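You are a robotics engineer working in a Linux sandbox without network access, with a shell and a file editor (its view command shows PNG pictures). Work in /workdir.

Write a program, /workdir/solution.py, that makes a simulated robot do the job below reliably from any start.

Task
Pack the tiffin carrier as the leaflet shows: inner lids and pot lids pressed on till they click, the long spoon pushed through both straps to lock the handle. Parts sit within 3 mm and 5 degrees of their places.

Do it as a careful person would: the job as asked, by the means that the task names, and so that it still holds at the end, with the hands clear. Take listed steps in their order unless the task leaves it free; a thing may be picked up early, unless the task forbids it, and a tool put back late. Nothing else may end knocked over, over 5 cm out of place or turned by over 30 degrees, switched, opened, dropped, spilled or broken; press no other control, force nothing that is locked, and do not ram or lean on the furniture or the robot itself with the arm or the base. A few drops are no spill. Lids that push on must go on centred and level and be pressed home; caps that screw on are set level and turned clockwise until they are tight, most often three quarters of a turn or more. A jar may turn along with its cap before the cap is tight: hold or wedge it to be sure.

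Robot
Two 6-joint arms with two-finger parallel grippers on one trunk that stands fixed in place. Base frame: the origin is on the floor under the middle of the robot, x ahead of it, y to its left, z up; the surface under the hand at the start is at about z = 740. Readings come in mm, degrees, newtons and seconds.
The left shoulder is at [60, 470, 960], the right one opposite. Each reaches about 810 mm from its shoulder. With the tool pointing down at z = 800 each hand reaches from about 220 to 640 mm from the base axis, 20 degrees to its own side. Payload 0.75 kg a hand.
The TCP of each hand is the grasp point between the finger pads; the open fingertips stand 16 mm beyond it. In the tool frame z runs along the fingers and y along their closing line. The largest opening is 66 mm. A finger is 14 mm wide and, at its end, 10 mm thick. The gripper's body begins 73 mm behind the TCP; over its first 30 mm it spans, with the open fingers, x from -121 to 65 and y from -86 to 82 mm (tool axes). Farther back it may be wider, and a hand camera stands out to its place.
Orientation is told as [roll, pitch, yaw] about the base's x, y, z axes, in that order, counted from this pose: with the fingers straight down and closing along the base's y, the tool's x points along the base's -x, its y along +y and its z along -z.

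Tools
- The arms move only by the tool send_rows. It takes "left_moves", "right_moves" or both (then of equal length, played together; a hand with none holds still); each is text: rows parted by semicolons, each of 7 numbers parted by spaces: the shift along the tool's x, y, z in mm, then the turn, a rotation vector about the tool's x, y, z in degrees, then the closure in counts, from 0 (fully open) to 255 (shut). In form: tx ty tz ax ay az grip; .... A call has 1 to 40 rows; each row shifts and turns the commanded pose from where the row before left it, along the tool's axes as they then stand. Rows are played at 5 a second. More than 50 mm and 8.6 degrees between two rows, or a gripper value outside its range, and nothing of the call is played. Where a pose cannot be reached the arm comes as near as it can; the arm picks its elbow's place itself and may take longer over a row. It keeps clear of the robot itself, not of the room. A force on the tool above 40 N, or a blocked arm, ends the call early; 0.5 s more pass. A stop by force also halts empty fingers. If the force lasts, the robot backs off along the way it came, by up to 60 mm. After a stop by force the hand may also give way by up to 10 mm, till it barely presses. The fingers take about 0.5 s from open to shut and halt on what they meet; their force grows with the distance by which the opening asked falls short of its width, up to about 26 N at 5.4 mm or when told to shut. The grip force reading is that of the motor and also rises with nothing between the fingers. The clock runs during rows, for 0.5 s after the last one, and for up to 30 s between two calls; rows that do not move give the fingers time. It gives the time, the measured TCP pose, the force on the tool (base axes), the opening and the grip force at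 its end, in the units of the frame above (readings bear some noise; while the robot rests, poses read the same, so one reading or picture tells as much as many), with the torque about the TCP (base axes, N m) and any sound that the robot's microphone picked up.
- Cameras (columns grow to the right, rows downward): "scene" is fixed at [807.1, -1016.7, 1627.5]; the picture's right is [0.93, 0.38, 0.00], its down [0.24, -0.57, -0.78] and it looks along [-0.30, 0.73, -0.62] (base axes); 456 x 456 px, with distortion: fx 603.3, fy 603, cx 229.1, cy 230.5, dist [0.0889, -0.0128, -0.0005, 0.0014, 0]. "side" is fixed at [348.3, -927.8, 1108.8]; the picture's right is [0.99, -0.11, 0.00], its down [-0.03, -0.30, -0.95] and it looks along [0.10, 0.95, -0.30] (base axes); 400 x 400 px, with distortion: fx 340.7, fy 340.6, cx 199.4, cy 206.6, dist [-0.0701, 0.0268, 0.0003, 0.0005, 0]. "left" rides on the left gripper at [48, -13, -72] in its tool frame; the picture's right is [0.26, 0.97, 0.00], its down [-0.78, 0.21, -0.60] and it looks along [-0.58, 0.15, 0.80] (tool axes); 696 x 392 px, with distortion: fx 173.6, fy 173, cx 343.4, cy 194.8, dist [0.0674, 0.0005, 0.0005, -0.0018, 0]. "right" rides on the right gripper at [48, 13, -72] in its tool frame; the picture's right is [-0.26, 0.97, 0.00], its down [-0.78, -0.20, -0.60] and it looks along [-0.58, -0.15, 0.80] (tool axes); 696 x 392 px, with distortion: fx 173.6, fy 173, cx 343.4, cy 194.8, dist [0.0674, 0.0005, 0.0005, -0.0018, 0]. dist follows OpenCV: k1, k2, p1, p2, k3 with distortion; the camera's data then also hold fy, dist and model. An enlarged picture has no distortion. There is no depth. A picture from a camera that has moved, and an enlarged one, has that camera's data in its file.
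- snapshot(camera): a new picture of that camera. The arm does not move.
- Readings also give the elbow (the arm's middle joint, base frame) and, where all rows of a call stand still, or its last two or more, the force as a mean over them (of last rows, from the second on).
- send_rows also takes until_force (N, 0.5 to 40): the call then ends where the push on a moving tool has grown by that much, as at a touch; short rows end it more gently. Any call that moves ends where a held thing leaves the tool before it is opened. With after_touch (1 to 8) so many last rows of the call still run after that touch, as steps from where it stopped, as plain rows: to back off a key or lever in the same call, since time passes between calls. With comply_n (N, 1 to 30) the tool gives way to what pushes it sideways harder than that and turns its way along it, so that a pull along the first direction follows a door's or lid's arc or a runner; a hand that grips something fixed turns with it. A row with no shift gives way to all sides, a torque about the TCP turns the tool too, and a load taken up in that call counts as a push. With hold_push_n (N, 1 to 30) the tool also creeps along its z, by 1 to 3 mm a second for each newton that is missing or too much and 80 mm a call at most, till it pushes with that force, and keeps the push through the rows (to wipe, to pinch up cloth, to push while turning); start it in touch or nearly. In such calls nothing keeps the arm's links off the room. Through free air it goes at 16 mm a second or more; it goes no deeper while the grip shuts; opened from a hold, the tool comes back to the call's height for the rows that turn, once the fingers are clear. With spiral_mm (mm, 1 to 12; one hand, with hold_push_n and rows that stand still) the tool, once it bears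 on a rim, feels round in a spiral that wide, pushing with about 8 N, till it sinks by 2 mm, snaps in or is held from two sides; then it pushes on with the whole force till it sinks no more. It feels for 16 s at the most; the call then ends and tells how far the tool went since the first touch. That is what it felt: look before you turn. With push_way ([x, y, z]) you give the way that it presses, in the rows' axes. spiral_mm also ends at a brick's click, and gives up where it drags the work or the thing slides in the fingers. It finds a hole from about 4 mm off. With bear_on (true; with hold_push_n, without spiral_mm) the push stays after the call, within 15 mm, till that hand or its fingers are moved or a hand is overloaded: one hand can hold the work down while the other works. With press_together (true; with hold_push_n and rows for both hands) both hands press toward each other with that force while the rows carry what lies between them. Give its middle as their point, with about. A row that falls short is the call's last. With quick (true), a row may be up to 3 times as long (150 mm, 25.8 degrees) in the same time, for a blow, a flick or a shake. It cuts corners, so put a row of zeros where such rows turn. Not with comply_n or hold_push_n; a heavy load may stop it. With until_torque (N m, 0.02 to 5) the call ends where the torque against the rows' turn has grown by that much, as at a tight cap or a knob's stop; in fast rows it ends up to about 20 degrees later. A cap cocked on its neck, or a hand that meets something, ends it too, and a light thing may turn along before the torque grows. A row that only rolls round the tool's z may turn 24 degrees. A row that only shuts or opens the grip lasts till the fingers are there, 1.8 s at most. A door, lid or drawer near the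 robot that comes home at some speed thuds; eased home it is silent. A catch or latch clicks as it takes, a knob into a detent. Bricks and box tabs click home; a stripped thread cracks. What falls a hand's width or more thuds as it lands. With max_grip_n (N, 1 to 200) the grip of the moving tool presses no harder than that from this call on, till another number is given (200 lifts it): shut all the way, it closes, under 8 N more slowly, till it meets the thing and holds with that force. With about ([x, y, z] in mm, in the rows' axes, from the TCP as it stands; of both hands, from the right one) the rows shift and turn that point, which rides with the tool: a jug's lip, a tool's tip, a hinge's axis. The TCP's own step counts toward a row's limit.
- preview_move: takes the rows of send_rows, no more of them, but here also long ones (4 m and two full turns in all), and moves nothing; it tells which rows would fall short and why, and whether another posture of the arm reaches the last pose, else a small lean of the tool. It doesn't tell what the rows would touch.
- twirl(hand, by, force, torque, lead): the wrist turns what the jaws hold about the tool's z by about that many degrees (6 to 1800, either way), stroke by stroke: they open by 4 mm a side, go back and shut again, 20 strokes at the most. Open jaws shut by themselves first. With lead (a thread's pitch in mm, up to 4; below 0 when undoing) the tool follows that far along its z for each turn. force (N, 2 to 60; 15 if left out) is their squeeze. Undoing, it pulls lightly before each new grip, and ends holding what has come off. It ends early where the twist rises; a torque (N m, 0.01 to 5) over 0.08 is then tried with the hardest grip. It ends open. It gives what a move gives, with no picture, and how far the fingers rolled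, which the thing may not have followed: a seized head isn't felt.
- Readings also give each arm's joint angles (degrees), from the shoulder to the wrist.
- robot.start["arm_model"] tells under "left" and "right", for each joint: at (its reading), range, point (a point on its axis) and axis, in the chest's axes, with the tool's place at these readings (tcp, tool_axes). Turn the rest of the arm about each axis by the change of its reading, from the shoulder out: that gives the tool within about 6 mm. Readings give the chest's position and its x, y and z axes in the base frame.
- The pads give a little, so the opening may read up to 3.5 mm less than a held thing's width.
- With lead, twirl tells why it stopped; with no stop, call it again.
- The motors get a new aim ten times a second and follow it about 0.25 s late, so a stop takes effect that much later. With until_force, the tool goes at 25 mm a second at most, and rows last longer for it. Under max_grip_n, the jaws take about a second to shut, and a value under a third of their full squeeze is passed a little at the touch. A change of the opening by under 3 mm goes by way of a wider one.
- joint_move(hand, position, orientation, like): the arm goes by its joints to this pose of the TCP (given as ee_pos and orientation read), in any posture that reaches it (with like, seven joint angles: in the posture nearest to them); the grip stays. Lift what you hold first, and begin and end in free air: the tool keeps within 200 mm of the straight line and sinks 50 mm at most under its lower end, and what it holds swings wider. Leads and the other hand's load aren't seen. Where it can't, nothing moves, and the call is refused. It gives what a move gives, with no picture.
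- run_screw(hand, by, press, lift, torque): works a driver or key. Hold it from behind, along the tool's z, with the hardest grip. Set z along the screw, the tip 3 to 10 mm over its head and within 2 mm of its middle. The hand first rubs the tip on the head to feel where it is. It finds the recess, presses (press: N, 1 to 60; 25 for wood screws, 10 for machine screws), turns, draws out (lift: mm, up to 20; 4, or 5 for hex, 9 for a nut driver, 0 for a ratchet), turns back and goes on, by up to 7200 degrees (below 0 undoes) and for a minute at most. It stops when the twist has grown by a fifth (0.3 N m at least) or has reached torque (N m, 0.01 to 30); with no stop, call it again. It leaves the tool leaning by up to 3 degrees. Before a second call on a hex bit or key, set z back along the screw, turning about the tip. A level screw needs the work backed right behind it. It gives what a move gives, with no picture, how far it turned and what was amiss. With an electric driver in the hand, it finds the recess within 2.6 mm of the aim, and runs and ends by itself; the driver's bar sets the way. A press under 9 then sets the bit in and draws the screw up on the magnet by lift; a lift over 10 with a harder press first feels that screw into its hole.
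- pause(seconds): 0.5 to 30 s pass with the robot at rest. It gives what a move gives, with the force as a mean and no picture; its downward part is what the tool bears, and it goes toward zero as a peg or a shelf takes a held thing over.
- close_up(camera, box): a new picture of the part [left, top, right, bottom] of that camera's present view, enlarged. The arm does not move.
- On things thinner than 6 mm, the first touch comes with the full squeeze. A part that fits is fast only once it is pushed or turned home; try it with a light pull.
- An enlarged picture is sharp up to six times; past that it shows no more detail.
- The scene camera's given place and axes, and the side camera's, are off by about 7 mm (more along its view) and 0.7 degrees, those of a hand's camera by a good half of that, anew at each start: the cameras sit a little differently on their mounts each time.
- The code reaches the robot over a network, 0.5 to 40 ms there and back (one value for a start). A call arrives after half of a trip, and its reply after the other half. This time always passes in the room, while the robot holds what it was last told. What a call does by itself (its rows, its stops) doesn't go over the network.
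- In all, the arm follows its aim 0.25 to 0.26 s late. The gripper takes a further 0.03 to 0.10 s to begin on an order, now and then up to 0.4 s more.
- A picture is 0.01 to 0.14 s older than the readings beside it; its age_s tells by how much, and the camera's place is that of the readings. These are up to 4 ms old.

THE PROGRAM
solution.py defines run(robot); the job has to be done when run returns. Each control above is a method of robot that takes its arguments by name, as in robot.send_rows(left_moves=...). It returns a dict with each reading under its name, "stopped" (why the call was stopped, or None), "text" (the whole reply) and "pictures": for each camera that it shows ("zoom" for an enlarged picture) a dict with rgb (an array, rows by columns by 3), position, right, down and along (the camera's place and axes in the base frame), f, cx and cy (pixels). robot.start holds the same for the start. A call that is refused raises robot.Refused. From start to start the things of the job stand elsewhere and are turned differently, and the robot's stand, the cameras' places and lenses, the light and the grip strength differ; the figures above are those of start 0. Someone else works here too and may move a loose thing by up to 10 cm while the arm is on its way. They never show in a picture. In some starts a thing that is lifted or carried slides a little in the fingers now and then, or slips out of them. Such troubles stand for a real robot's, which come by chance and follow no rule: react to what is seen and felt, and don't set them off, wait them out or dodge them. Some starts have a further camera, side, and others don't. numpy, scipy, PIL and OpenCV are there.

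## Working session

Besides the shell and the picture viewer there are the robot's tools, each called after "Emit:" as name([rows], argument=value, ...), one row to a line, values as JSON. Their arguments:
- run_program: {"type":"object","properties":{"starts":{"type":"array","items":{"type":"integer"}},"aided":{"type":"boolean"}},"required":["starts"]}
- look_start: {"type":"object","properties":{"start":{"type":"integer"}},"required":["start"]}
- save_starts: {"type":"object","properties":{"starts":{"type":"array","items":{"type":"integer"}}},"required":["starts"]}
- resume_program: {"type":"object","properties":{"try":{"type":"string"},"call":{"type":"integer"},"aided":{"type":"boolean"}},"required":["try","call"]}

Start 0 reads:
t: 0.0
left_ee_pos: [332.5, 118.8, 998.1]
left_orientation: [0.8, 0.5, -0.1]
left_force: [-0.4, 0.0, 0.5]
left_ft_torque: [-0.02, 0.0, 0.0]
left_grip_width: 65.8
left_grip_force: 0.1
left_joint angles: [52.2, 18.0, 0.0, 77.5, 0.0, 85.4, 52.0]
left_elbow: [151.6, 353.3, 1227.6]
right_ee_pos: [351.4, -224.9, 1035.9]
right_orientation: [-0.4, 0.7, 0.3]
right_force: [-0.1, 1.0, 0.4]
right_ft_torque: [0.02, 0.0, 0.0]
right_grip_width: 66.1
right_grip_force: 0.0
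right_joint angles: [40.0, 4.7, 0.0, 88.8, 0.1, 87.3, 39.6]
right_elbow: [122.2, -414.9, 1254.4]
chest position: [0.0, -0.0, 960.0]
chest axes: [[1.0, 0.0004, 0.0], [-0.0004, 1.0, 0.0], [0.0, 0.0, 1.0]]
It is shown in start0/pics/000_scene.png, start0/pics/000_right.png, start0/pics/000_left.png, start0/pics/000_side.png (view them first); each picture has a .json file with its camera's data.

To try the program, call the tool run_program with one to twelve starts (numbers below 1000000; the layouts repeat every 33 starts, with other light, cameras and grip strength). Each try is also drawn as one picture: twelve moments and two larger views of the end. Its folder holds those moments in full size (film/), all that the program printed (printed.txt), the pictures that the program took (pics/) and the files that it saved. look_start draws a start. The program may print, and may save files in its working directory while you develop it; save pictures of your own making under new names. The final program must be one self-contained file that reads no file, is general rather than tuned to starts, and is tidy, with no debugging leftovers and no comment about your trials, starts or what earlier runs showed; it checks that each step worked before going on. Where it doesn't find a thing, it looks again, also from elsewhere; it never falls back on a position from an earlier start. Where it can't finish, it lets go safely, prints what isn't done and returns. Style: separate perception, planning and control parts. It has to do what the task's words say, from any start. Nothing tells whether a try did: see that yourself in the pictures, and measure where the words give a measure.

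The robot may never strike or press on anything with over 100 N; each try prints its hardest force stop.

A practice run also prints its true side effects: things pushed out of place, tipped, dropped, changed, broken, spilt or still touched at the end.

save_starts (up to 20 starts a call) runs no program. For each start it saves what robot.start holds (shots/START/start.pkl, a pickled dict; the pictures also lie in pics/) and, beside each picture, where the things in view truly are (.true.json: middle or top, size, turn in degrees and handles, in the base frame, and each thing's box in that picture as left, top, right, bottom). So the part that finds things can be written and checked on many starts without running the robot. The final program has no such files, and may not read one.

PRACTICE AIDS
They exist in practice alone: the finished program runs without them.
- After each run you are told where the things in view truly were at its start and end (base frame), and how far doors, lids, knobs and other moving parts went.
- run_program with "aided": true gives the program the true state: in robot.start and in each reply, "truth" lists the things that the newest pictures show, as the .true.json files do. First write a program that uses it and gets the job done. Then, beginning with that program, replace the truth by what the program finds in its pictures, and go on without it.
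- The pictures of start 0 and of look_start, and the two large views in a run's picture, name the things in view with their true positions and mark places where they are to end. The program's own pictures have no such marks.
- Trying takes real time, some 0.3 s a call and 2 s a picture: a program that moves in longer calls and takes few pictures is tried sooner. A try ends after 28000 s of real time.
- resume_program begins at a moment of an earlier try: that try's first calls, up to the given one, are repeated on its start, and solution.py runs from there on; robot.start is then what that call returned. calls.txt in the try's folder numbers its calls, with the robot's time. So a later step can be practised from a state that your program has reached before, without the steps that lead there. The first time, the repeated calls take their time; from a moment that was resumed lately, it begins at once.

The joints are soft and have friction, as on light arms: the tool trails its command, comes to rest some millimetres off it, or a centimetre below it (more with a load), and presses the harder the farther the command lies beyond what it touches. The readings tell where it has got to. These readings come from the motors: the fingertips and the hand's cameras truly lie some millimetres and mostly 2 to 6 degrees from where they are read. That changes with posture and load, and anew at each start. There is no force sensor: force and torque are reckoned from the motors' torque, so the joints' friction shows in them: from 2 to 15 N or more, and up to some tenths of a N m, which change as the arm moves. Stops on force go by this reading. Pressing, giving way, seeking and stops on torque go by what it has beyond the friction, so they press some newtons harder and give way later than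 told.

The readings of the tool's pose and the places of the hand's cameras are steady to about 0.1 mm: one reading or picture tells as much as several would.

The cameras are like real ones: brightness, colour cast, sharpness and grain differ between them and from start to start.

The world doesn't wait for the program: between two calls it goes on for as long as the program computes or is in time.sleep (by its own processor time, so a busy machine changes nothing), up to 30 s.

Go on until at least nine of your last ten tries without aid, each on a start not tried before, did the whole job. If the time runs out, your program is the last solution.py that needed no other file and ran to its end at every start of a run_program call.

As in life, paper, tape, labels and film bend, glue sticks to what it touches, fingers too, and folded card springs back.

```bash
cd /workdir; ls -laR . | head -50; cat start0/pics/*.json; nproc; python3 -c "import cv2, scipy, numpy; print(cv2.__version__, scipy.__version__, numpy.__version__)"; pip list 2>/dev/null
```

```text
.:
total 16
drwxr-xr-x  4 agent agent 4096 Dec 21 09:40 .
drwxr-xr-x 22 root  root  4096 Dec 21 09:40 ..
drwxr-xr-x  2 agent agent 4096 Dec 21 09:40 pics
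drwxr-xr-x  3 agent agent 4096 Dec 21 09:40 start0

./pics:
total 8
drwxr-xr-x 2 agent agent 4096 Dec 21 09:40 .
drwxr-xr-x 4 agent agent 4096 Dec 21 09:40 ..

./start0:
total 12
drwxr-xr-x 3 agent agent 4096 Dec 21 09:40 .
drwxr-xr-x 4 agent agent 4096 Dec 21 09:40 ..
drwxr-xr-x 2 agent agent 4096 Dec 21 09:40 pics

./start0/pics:
total 1284
drwxr-xr-x 2 agent agent   4096 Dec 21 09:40 .
drwxr-xr-x 3 agent agent   4096 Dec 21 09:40 ..
-rw-r--r-- 1 agent agent    274 Jan  1  1970 000_left.json
-rw-r--r-- 1 agent agent 366900 Jan  1  1970 000_left.png
-rw-r--r-- 1 agent agent    276 Jan  1  1970 000_right.json
-rw-r--r-- 1 agent agent 359106 Jan  1  1970 000_right.png
-rw-r--r-- 1 agent agent    276 Jan  1  1970 000_scene.json
-rw-r--r-- 1 agent agent 323508 Jan  1  1970 000_scene.png
-rw-r--r-- 1 agent agent    272 Jan  1  1970 000_side.json
-rw-r--r-- 1 agent agent 235633 Jan  1  1970 000_side.png
{"position": [284.5, 104.5, 1069.7], "right": [-0.2537, 0.9672, 0.0164], "down": [0.7813, 0.1949, 0.5929], "along": [0.5702, 0.1632, -0.8051], "f": 173.6, "cx": 343.4, "cy": 194.8, "fy": 173.0, "dist": [0.0674, 0.0005, 0.0005, -0.0018, 0], "model": "radial", "age_s": 0.046}{"position": [303.9, -211.8, 1108.9], "right": [0.2503, 0.9681, -0.0093], "down": [0.7834, -0.197, 0.5896], "along": [0.5689, -0.1549, -0.8077], "f": 173.6, "cx": 343.4, "cy": 194.8, "fy": 173.0, "dist": [0.0674, 0.0005, 0.0005, -0.0018, 0], "model": "radial", "age_s": 0.034}{"position": [807.1, -1016.7, 1627.5], "right": [0.9252, 0.3795, 0.0], "down": [0.2352, -0.5734, -0.7848], "along": [-0.2978, 0.7261, -0.6197], "f": 603.3, "cx": 229.1, "cy": 230.5, "fy": 603.0, "dist": [0.0889, -0.0128, -0.0005, 0.0014, 0], "model": "radial", "age_s": 0.032}{"position": [348.3, -927.8, 1108.8], "right": [0.994, -0.1092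, 0.0], "down": [-0.0333, -0.3032, -0.9524], "along": [0.104, 0.9467, -0.305], "f": 340.7, "cx": 199.4, "cy": 206.6, "fy": 340.6, "dist": [-0.0701, 0.0268, 0.0003, 0.0005, 0], "model": "radial", "age_s": 0.026}2
4.12.0 1.16.1 2.3.5
```

View /workdir/start0/pics/000_scene.png

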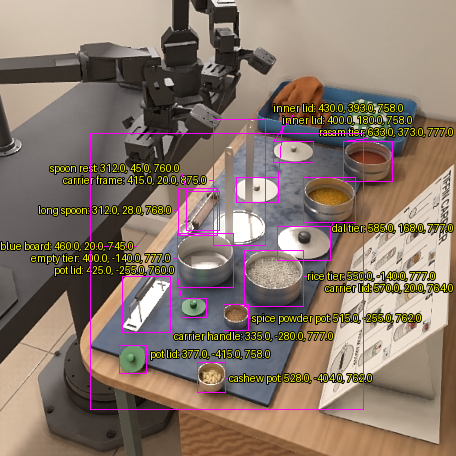

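View /workdir/start0/pics/000_right.png

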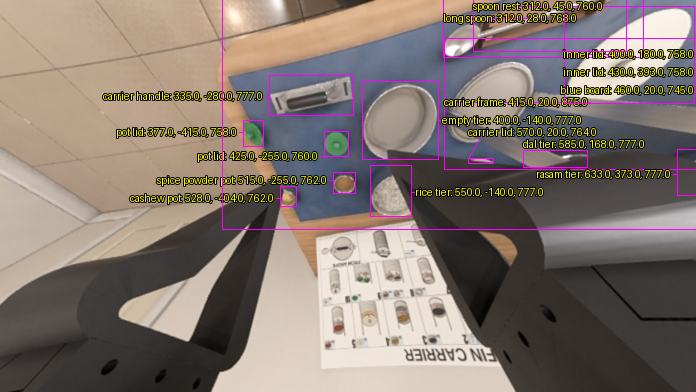

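View /workdir/start0/pics/000_left.png

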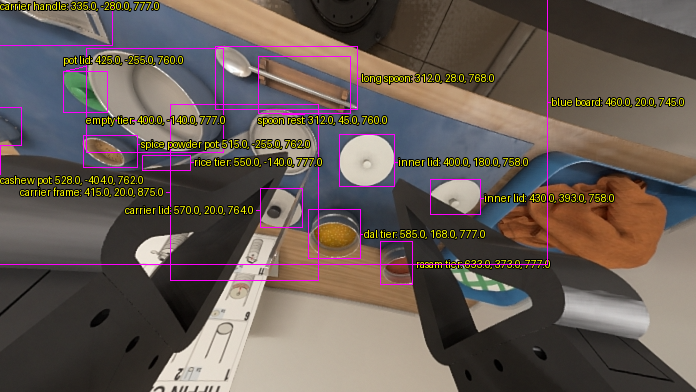

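View /workdir/start0/pics/000_side.png

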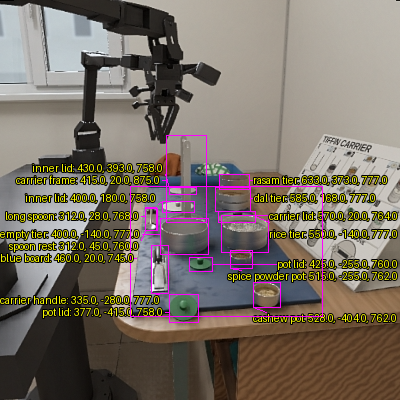

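Emit:
save_starts(starts=[0,1,2,3,4,5,6,7,8,9,10,11,12,13,14,15,16,17,18,19])

```text
shots/0: start.pkl, pics/000_scene.true.json, pics/000_right.true.json, pics/000_left.true.json, pics/000_side.true.json
shots/1: start.pkl, pics/000_scene.true.json, pics/000_right.true.json, pics/000_left.true.json, pics/000_side.true.json
shots/2: start.pkl, pics/000_scene.true.json, pics/000_right.true.json, pics/000_left.true.json, pics/000_side.true.json
shots/3: start.pkl, pics/000_scene.true.json, pics/000_right.true.json, pics/000_left.true.json, pics/000_side.true.json
shots/4: start.pkl, pics/000_scene.true.json, pics/000_right.true.json, pics/000_left.true.json, pics/000_side.true.json
shots/5: start.pkl, pics/000_scene.true.json, pics/000_right.true.json, pics/000_left.true.json, pics/000_side.true.json
shots/6: start.pkl, pics/000_scene.true.json, pics/000_right.true.json, pics/000_left.true.json, pics/000_side.true.json
shots/7: start.pkl, pics/000_scene.true.json, pics/000_right.true.json, pics/000_left.true.json, pics/000_side.true.json
shots/8: start.pkl, pics/000_scene.true.json, pics/000_right.true.json, pics/000_left.true.json, pics/000_side.true.json
shots/9: start.pkl, pics/000_scene.true.json, pics/000_right.true.json, pics/000_left.true.json, pics/000_side.true.json
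shots/10: start.pkl, pics/000_scene.true.json, pics/000_right.true.json, pics/000_left.true.json, pics/000_side.true.json
shots/11: start.pkl, pics/000_scene.true.json, pics/000_right.true.json, pics/000_left.true.json, pics/000_side.true.json
shots/12: start.pkl, pics/000_scene.true.json, pics/000_right.true.json, pics/000_left.true.json, pics/000_side.true.json
shots/13: start.pkl, pics/000_scene.true.json, pics/000_right.true.json, pics/000_left.true.json, pics/000_side.true.json
shots/14: start.pkl, pics/000_scene.true.json, pics/000_right.true.json, pics/000_left.true.json, pics/000_side.true.json
shots/15: start.pkl, pics/000_scene.true.json, pics/000_right.true.json, pics/000_left.true.json, pics/000_side.true.json
shots/16: start.pkl, pics/000_scene.true.json, pics/000_right.true.json, pics/000_left.true.json, pics/000_side.true.json
shots/17: start.pkl, pics/000_scene.true.json, pics/000_right.true.json, pics/000_left.true.json, pics/000_side.true.json
shots/18: start.pkl, pics/000_scene.true.json, pics/000_right.true.json, pics/000_left.true.json, pics/000_side.true.json
shots/19: start.pkl, pics/000_scene.true.json, pics/000_right.true.json, pics/000_left.true.json, pics/000_side.true.json
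```

```bash
cd /workdir; ls -R shots | head -40; cat shots/0/pics/*scene.true.json
```

```text
shots:
0
1
10
11
12
13
14
15
16
17
18
19
2
3
4
5
6
7
8
9

shots/0:
pics
start.pkl

shots/0/pics:
000_left.json
000_left.png
000_left.true.json
000_right.json
000_right.png
000_right.true.json
000_scene.json
000_scene.png
000_scene.true.json
000_side.json
000_side.png
000_side.true.json

{"time_s": 0.0, "things": [{"name": "carrier frame", "centre": [415.0, 20.0, 875.0], "size": [126.0, 122.0, 250.0], "yaw": -90.0, "tilt": 0, "foot_top_z": [750.0, 1000.0], "box": [213, 119, 265, 245]}, {"name": "rice tier", "centre": [550.0, -140.0, 777.0], "size": [117.0, 117.0, 54.0], "yaw": -90.0, "tilt": 0, "foot_top_z": [750.0, 804.0], "box": [244, 250, 303, 306]}, {"name": "dal tier", "centre": [585.0, 168.0, 777.0], "size": [117.0, 117.0, 54.0], "yaw": 100.0, "tilt": 0, "foot_top_z": [750.0, 804.0], "box": [303, 177, 355, 222]}, {"name": "rasam tier", "centre": [633.0, 373.0, 777.0], "size": [117.0, 117.0, 54.0], "yaw": 9.0, "tilt": 0, "foot_top_z": [750.0, 804.0], "box": [343, 141, 392, 181]}, {"name": "empty tier", "centre": [400.0, -140.0, 777.0], "size": [117.0, 117.0, 54.0], "yaw": -90.0, "tilt": 0, "foot_top_z": [750.0, 804.0], "box": [177, 233, 233, 287]}, {"name": "spice powder pot", "centre": [515.0, -255.0, 762.0], "size": [49.0, 48.0, 25.0], "yaw": -90.0, "tilt": 0, "foot_top_z": [750.0, 775.0], "box": [223, 304, 248, 330]}, {"name": "cashew pot", "centre": [528.0, -404.0, 762.0], "size": [49.0, 48.0, 25.0], "yaw": 162.0, "tilt": 0, "foot_top_z": [750.0, 775.0], "box": [197, 362, 225, 392]}, {"name": "carrier lid", "centre": [570.0, 20.0, 764.0], "size": [116.0, 116.0, 28.0], "yaw": -90.0, "tilt": 0, "foot_top_z": [750.0, 778.0], "box": [277, 226, 330, 260]}, {"name": "carrier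 handle", "centre": [335.0, -280.0, 777.0], "size": [142.0, 32.0, 54.0], "yaw": -90.0, "tilt": 0, "foot_top_z": [750.0, 804.0], "box": [122, 276, 170, 332]}, {"name": "long spoon", "centre": [312.0, 28.0, 768.0], "size": [200.0, 30.0, 8.0], "yaw": -90.0, "tilt": 11, "foot_top_z": [761.0, 775.0], "box": [178, 188, 217, 235]}, {"name": "inner lid", "centre": [400.0, 180.0, 758.0], "size": [107.0, 107.0, 17.0], "yaw": -90.0, "tilt": 0, "foot_top_z": [750.0, 767.0], "box": [236, 177, 278, 202]}, {"name": "inner lid", "centre": [430.0, 393.0, 758.0], "size": [107.0, 107.0, 17.0], "yaw": -3.0, "tilt": 0, "foot_top_z": [750.0, 767.0], "box": [273, 141, 313, 162]}, {"name": "pot lid", "centre": [377.0, -415.0, 758.0], "size": [49.0, 49.0, 20.0], "yaw": -106.0, "tilt": 32, "foot_top_z": [734.0, 783.0], "box": [119, 345, 146, 373]}, {"name": "pot lid", "centre": [425.0, -255.0, 760.0], "size": [49.0, 49.0, 20.0], "yaw": -90.0, "tilt": 0, "foot_top_z": [750.0, 770.0], "box": [181, 298, 206, 317]}, {"name": "spoon rest", "centre": [312.0, 45.0, 760.0], "size": [132.0, 34.0, 20.0], "yaw": -90.0, "tilt": 0, "foot_top_z": [750.0, 770.0], "box": [186, 191, 219, 230]}, {"name": "blue board", "centre": [460.0, 20.0, 745.0], "size": [860.0, 350.0, 10.0], "yaw": -90.0, "tilt": 0, "foot_top_z": [740.0, 750.0], "box": [90, 133, 363, 409]}]}
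```

```bash
cd /workdir; mkdir -p dev; cat > dev/mont.py <<'E'
import sys, cv2, numpy as np
def mont(files, out, cols=4, scale=1.0):
    ims=[cv2.imread(f) for f in files]
    ims=[cv2.resize(i,None,fx=scale,fy=scale,interpolation=cv2.INTER_AREA if scale<1 else cv2.INTER_CUBIC) for i in ims]
    h=max(i.shape[0] for i in ims); w=max(i.shape[1] for i in ims)
    rows=(len(ims)+cols-1)//cols
    M=np.zeros((rows*h,cols*w,3),np.uint8)
    for k,i in enumerate(ims):
        M[(k//cols)*h:(k//cols)*h+i.shape[0],(k%cols)*w:(k%cols)*w+i.shape[1]]=i
    cv2.imwrite(out,M)
if __name__=='__main__':
    mont(sys.argv[4:],sys.argv[1],int(sys.argv[2]),float(sys.argv[3]))
E
python3 dev/mont.py /tmp/m.png 4 1 shots/{0,1,2,3,4,5,6,7,8,9,10,11}/pics/000_scene.png
python3 - <<'E'
import pickle
d=pickle.load(open('shots/0/start.pkl','rb'))
for k,v in d.items():
    if k=='pictures':
        for c,p in v.items(): print(c,{a:(b if a!='rgb' else b.shape) for a,b in p.items()})
    else: print(k,repr(v))
E
```

```text
stopped None
text 't: 0.0\nleft_ee_pos: [332.5, 118.8, 998.1]\nleft_orientation: [0.8, 0.5, -0.1]\nleft_force: [-0.4, 0.0, 0.5]\nleft_ft_torque: [-0.02, 0.0, 0.0]\nleft_grip_width: 65.8\nleft_grip_force: 0.1\nleft_joint angles: [52.2, 18.0, 0.0, 77.5, 0.0, 85.4, 52.0]\nleft_elbow: [151.6, 353.3, 1227.6]\nright_ee_pos: [351.4, -224.9, 1035.9]\nright_orientation: [-0.4, 0.7, 0.3]\nright_force: [-0.1, 1.0, 0.4]\nright_ft_torque: [0.02, 0.0, 0.0]\nright_grip_width: 66.1\nright_grip_force: 0.0\nright_joint angles: [40.0, 4.7, 0.0, 88.8, 0.1, 87.3, 39.6]\nright_elbow: [122.2, -414.9, 1254.4]\nchest position: [0.0, -0.0, 960.0]\nchest axes: [[1.0, 0.0004, 0.0], [-0.0004, 1.0, 0.0], [0.0, 0.0, 1.0]]'
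t 0.0
left_ee_pos [332.5, 118.8, 998.1]
left_orientation [0.8, 0.5, -0.1]
left_force [-0.4, 0.0, 0.5]
left_ft_torque [-0.02, 0.0, 0.0]
left_grip_width 65.8
left_grip_force 0.1
left_joint angles [52.2, 18.0, 0.0, 77.5, 0.0, 85.4, 52.0]
left_elbow [151.6, 353.3, 1227.6]
right_ee_pos [351.4, -224.9, 1035.9]
right_orientation [-0.4, 0.7, 0.3]
right_force [-0.1, 1.0, 0.4]
right_ft_torque [0.02, 0.0, 0.0]
right_grip_width 66.1
right_grip_force 0.0
right_joint angles [40.0, 4.7, 0.0, 88.8, 0.1, 87.3, 39.6]
right_elbow [122.2, -414.9, 1254.4]
chest position [0.0, -0.0, 960.0]
chest axes [[1.0, 0.0004, 0.0], [-0.0004, 1.0, 0.0], [0.0, 0.0, 1.0]]
scene {'position': array([  807.1, -1016.7,  1627.5]), 'right': array([0.9252, 0.3795, 0.    ]), 'down': array([ 0.2352, -0.5734, -0.7848]), 'along': array([-0.2978,  0.7261, -0.6197]), 'f': 603.3, 'cx': 229.1, 'cy': 230.5, 'fy': 603.0, 'dist': array([ 0.0889, -0.0128, -0.0005,  0.0014,  0.    ]), 'model': 'radial', 'age_s': 0.032, 'rgb': (456, 456, 3)}
right {'position': array([ 303.9, -211.8, 1108.9]), 'right': array([ 0.2503,  0.9681, -0.0093]), 'down': array([ 0.7834, -0.197 ,  0.5896]), 'along': array([ 0.5689, -0.1549, -0.8077]), 'f': 173.6, 'cx': 343.4, 'cy': 194.8, 'fy': 173.0, 'dist': array([ 0.0674,  0.0005,  0.0005, -0.0018,  0.    ]), 'model': 'radial', 'age_s': 0.034, 'rgb': (392, 696, 3)}
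left {'position': array([ 284.5,  104.5, 1069.7]), 'right': array([-0.2537,  0.9672,  0.0164]), 'down': array([0.7813, 0.1949, 0.5929]), 'along': array([ 0.5702,  0.1632, -0.8051]), 'f': 173.6, 'cx': 343.4, 'cy': 194.8, 'fy': 173.0, 'dist': array([ 0.0674,  0.0005,  0.0005, -0.0018,  0.    ]), 'model': 'radial', 'age_s': 0.046, 'rgb': (392, 696, 3)}
side {'position': array([ 348.3, -927.8, 1108.8]), 'right': array([ 0.994 , -0.1092,  0.    ]), 'down': array([-0.0333, -0.3032, -0.9524]), 'along': array([ 0.104 ,  0.9467, -0.305 ]), 'f': 340.7, 'cx': 199.4, 'cy': 206.6, 'fy': 340.6, 'dist': array([-0.0701,  0.0268,  0.0003,  0.0005,  0.    ]), 'model': 'radial', 'age_s': 0.026, 'rgb': (400, 400, 3)}
arm_model {'left': {'at': [52.23, 18.03, 0.0, 77.5, -0.03, 85.44, 52.03], 'range': [[-175.0, 175.0], [-104.0, 70.0], [0.0, 0.0], [2.0, 178.0], [-175.0, 175.0], [-105.0, 126.0], [-175.0, 175.0]], 'point': [[60.0, 470.0, -48.0], [60.0, 470.0, 0.0], [60.0, 470.0, 0.0], [151.6, 351.8, 266.8], [273.5, 194.5, 247.6], [334.5, 115.8, 237.9], [333.4, 117.2, 133.2]], 'axis': [[0.0, 0.0, -1.0], [0.7905, 0.6125, 0.0], [0.0, 0.0, 0.0], [0.7905, 0.6125, 0.0], [-0.6096, 0.7868, 0.0964], [0.7905, 0.6125, 0.0004], [0.0101, -0.0137, 0.9999]], 'slides': [False, False, False, False, False, False, False], 'tcp': [332.5, 118.5, 38.2], 'tool_axes': [[-1.0, 0.0026, 0.0093], [0.0027, 0.9999, 0.0137], [-0.0093, 0.0137, -0.9999]]}, 'right': {'at': [40.0, 4.68, 0.0, 88.84, 0.11, 87.3, 39.63], 'range': [[-175.0, 175.0], [-104.0, 70.0], [0.0, 0.0], [2.0, 178.0], [-175.0, 175.0], [-105.0, 126.0], [-175.0, 175.0]], 'point': [[60.0, -470.0, -48.0], [60.0, -470.0, 0.0], [60.0, -470.0, 0.0], [124.2, -416.1, 294.1], [277.1, -287.8, 281.8], [353.6, -223.6, 275.7], [352.3, -224.5, 171.0]], 'axis': [[0.0, 0.0, 1.0],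 [-0.6428, 0.7661, 0.0], [0.0, 0.0, 0.0], [-0.6428, 0.7661, 0.0], [0.7646, 0.6416, -0.0615], [-0.6427, 0.7661, 0.002], [-0.0123, -0.0078, -0.9999]], 'slides': [False, False, False, False, False, False, False], 'tcp': [351.2, -225.2, 76.0], 'tool_axes': [[-0.9999, -0.0056, 0.0116], [-0.0057, 1.0, -0.0077], [-0.0115, -0.0077, -0.9999]]}}
```

View /tmp/m.png

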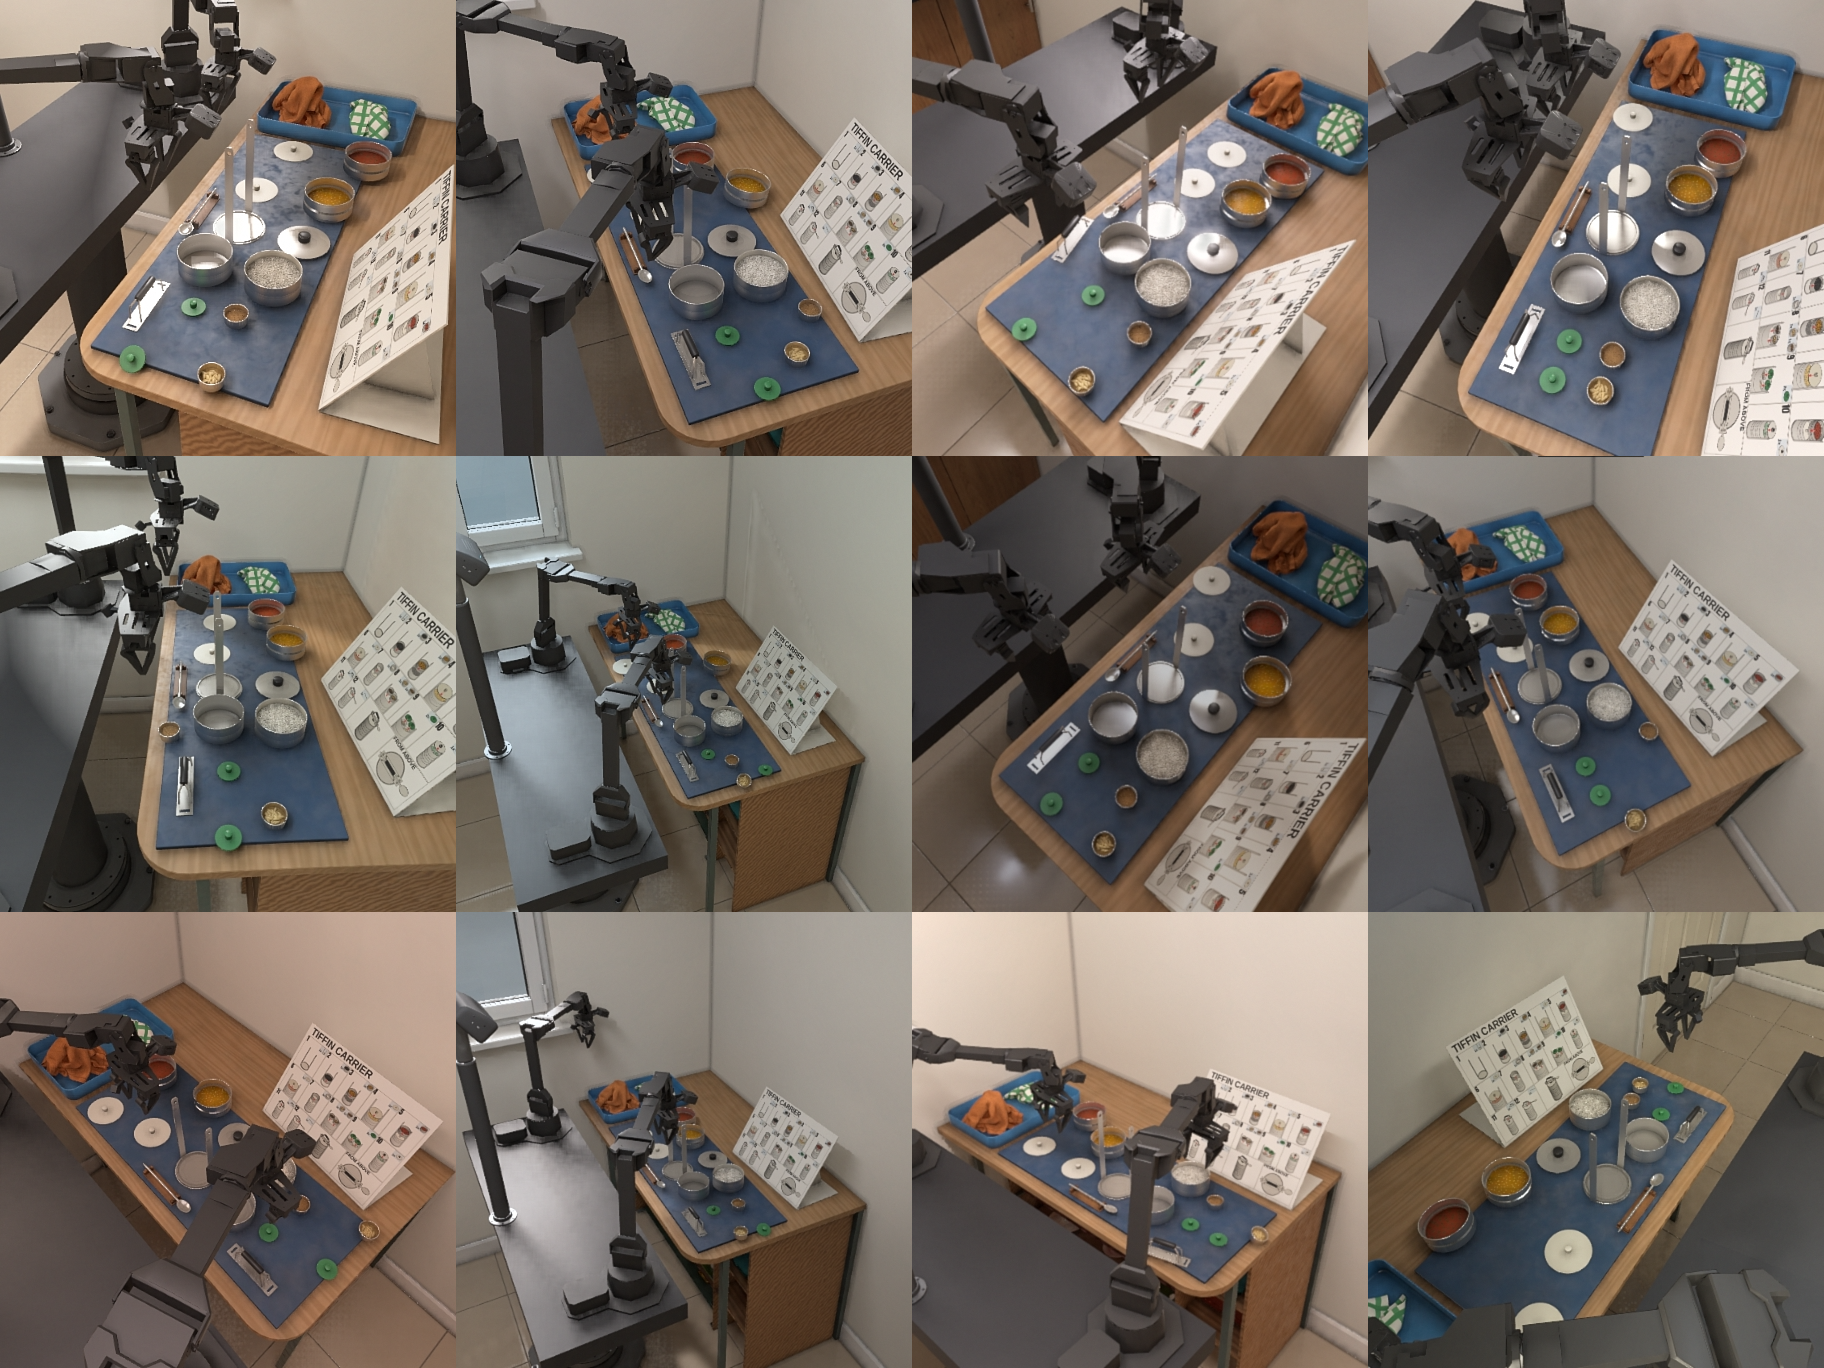

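Emit:
save_starts(starts=[20,21,22,23,24,25,26,27,28,29,30,31,32])

```text
shots/20: start.pkl, pics/000_scene.true.json, pics/000_right.true.json, pics/000_left.true.json, pics/000_side.true.json
shots/21: start.pkl, pics/000_scene.true.json, pics/000_right.true.json, pics/000_left.true.json, pics/000_side.true.json
shots/22: start.pkl, pics/000_scene.true.json, pics/000_right.true.json, pics/000_left.true.json, pics/000_side.true.json
shots/23: start.pkl, pics/000_scene.true.json, pics/000_right.true.json, pics/000_left.true.json, pics/000_side.true.json
shots/24: start.pkl, pics/000_scene.true.json, pics/000_right.true.json, pics/000_left.true.json, pics/000_side.true.json
shots/25: start.pkl, pics/000_scene.true.json, pics/000_right.true.json, pics/000_left.true.json, pics/000_side.true.json
shots/26: start.pkl, pics/000_scene.true.json, pics/000_right.true.json, pics/000_left.true.json, pics/000_side.true.json
shots/27: start.pkl, pics/000_scene.true.json, pics/000_right.true.json, pics/000_left.true.json, pics/000_side.true.json
shots/28: start.pkl, pics/000_scene.true.json, pics/000_right.true.json, pics/000_left.true.json, pics/000_side.true.json
shots/29: start.pkl, pics/000_scene.true.json, pics/000_right.true.json, pics/000_left.true.json, pics/000_side.true.json
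shots/30: start.pkl, pics/000_scene.true.json, pics/000_right.true.json, pics/000_left.true.json, pics/000_side.true.json
shots/31: start.pkl, pics/000_scene.true.json, pics/000_right.true.json, pics/000_left.true.json, pics/000_side.true.json
shots/32: start.pkl, pics/000_scene.true.json, pics/000_right.true.json, pics/000_left.true.json, pics/000_side.true.json
```

```bash
cd /workdir; cat > dev/tab.py <<'E'
import json,glob,pickle,collections,numpy as np
T=collections.defaultdict(list)
for s in range(33):
    th={}
    for f in glob.glob(f'shots/{s}/pics/*.true.json'):
        for t in json.load(open(f))['things']:
            th[(t['name'],tuple(t['centre']))]=t
    d=pickle.load(open(f'shots/{s}/start.pkl','rb'))
    print(s,list(d['pictures']),d['pictures']['scene']['position'],d['pictures']['scene']['f'],d['pictures']['scene']['rgb'].shape,d['pictures']['left']['f'],d['pictures']['left']['rgb'].shape,d['left_ee_pos'],d['right_ee_pos'],d['chest position'])
    for t in th.values(): T[t['name']].append((s,*[int(x) for x in t['centre']],int(t['yaw']),t['tilt']))
for k,v in T.items():
    print(k); print('  ',' '.join(f"{a[0]}:({a[1]},{a[2]},{a[3]},{a[4]},{a[5]})" for a in v))
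E
python3 dev/tab.py
cat > solution.py <<'E'
import numpy as np, cv2
def run(robot):
    p=robot.start['pictures']['scene']
    P=np.array([760,-60,880.])-p['position']
    u=p['cx']+p['f']*(P@p['right'])/(P@p['along']); v=p['cy']+p['f']*(P@p['down'])/(P@p['along'])
    print(u,v)
    for box in ([260,105,445,290],[265,110,355,200],[330,140,420,230],[355,180,445,270],[300,180,390,270],[265,150,355,240]):
        r=robot.close_up(camera='scene',box=box)
        print(r['text'], r['pictures']['zoom']['rgb'].shape)
    print([a for a in dir(robot) if not a.startswith('_')])
E
```

```text
0 ['scene', 'right', 'left', 'side'] [  807.1 -1016.7  1627.5] 603.3 (456, 456, 3) 173.6 (392, 696, 3) [332.5, 118.8, 998.1] [351.4, -224.9, 1035.9] [0.0, -0.0, 960.0]
1 ['scene', 'right', 'left', 'side'] [ 120.8 -871.3 1714.5] 600.3 (456, 456, 3) 173.6 (392, 696, 3) [361.8, 208.0, 1026.2] [326.3, -133.7, 1034.4] [0.1, -0.1, 960.0]
2 ['scene', 'right', 'left', 'side'] [ 874.2 -584.3 1580.9] 435.6 (456, 456, 3) 173.6 (392, 696, 3) [348.4, 51.5, 1030.4] [439.5, -327.7, 1035.5] [0.2, 0.0, 960.1]
3 ['scene', 'right', 'left', 'side'] [ 602.1 -545.9 1653.9] 466.7 (456, 456, 3) 173.6 (392, 696, 3) [280.7, 66.5, 1051.3] [312.0, -165.9, 1101.8] [-0.0, -0.0, 959.7]
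4 ['scene', 'right', 'left', 'side'] [ 443.3 -688.2 1433.8] 397.7 (456, 456, 3) 173.6 (392, 696, 3) [361.4, 209.3, 1058.4] [336.0, -106.6, 1020.6] [-0.2, 0.0, 960.0]
5 ['scene', 'right', 'left', 'side'] [ -176.3 -1591.7  2269.7] 603.3 (456, 456, 3) 173.6 (392, 696, 3) [316.3, 155.9, 1056.9] [313.5, -161.5, 1043.6] [-0.2, -0.1, 959.8]
6 ['scene', 'right', 'left', 'side'] [ 770.7 -353.5 1726.6] 429.6 (456, 456, 3) 173.6 (392, 696, 3) [330.6, 123.1, 998.3] [314.7, -160.1, 1048.6] [0.0, 0.0, 960.1]
7 ['scene', 'right', 'left', 'side'] [ 333.9 -594.6 1665.7] 389.7 (456, 456, 3) 173.6 (392, 696, 3) [333.8, 115.2, 1019.0] [298.5, -189.4, 1117.7] [-0.0, 0.1, 959.8]
8 ['scene', 'right', 'left', 'side'] [  60.2 -590.4 1743.5] 416.0 (456, 456, 3) 173.6 (392, 696, 3) [350.2, 32.4, 996.9] [356.0, -360.8, 1025.0] [-0.1, -0.1, 960.1]
9 ['scene', 'right', 'left', 'side'] [ -323.5 -1662.4  2153.8] 603.3 (456, 456, 3) 173.6 (392, 696, 3) [338.9, 702.6, 1066.9] [308.6, -171.7, 1107.1] [0.2, -0.0, 960.0]Traceback (most recent call last):
  File "/workdir/dev/tab.py", line 10, in <module>
    for t in th.values(): T[t['name']].append((s,*[int(x) for x in t['centre']],int(t['yaw']),t['tilt']))
                                                                                    ~^^^^^^^
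KeyError: 'yaw'
```

Emit:
run_program(starts=[8])

```text
start 8: the program ran to its end; ended at 0 s after 6 calls; force stops 0; side effects: none; picture: runs/003_start8/film.png
truly, at the start (base frame, mm): carrier frame middle [415.0, -80.0, 875.0], turned -90.0 degrees; rice tier middle [550.0, -240.0, 777.0], turned -90.0 degrees; dal tier middle [606.0, 73.0, 777.0], turned 143.0 degrees; rasam tier middle [550.0, 275.0, 777.0], turned 47.0 degrees; empty tier middle [400.0, -240.0, 777.0], turned -90.0 degrees; spice powder pot middle [540.0, -348.0, 762.0], turned 150.0 degrees; cashew pot middle [611.0, -507.0, 762.0], turned 72.0 degrees; carrier lid middle [570.0, -80.0, 764.0], turned -90.0 degrees; carrier handle middle [335.0, -380.0, 777.0], turned -90.0 degrees; long spoon middle [312.0, -72.0, 768.0], turned -90.0 degrees; inner lid middle [401.0, 110.0, 758.0], turned -95.0 degrees; inner lid middle [345.0, 273.0, 758.0], turned -27.0 degrees; pot lid middle [466.0, -500.0, 760.0], turned -49.0 degrees; pot lid middle [429.0, -344.0, 760.0], turned 6.0 degrees; spoon rest middle [312.0, -55.0, 760.0], turned -90.0 degrees; blue board middle [460.0, -80.0, 745.0], turned -90.0 degrees
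truly, at the end (base frame, mm): carrier frame middle [415.0, -80.0, 875.0], turned -90.0 degrees; rice tier middle [550.0, -240.0, 777.0], turned -90.0 degrees; dal tier middle [606.0, 73.0, 777.0], turned 143.0 degrees; rasam tier middle [550.0, 275.0, 777.0], turned 47.0 degrees; empty tier middle [400.0, -240.0, 777.0], turned -90.0 degrees; spice powder pot middle [540.0, -348.0, 762.0], turned 150.0 degrees; cashew pot middle [611.0, -507.0, 762.0], turned 72.0 degrees; carrier lid middle [570.0, -80.0, 764.0], turned -90.0 degrees; carrier handle middle [335.0, -380.0, 777.0], turned -90.0 degrees; long spoon middle [312.0, -72.0, 768.0], turned -90.0 degrees; inner lid middle [401.0, 110.0, 758.0], turned -95.0 degrees; inner lid middle [345.0, 273.0, 758.0], turned -27.0 degrees; pot lid middle [466.0, -500.0, 760.0], turned -49.0 degrees; pot lid middle [429.0, -344.0, 760.0], turned 6.0 degrees; spoon rest middle [312.0, -55.0, 760.0], turned -90.0 degrees; blue board middle [460.0, -80.0, 745.0], turned -90.0 degrees
282.26061436924044 164.283147225491
2.48 times; it has an f, cx and cy of its own (456, 456, 3)
5.11 times; it has an f, cx and cy of its own (456, 456, 3)
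5.11 times; it has an f, cx and cy of its own (456, 456, 3)
5.11 times; it has an f, cx and cy of its own (456, 456, 3)
5.08 times; it has an f, cx and cy of its own (456, 456, 3)
5.09 times; it has an f, cx and cy of its own (456, 456, 3)
['Refused', 'start']
```

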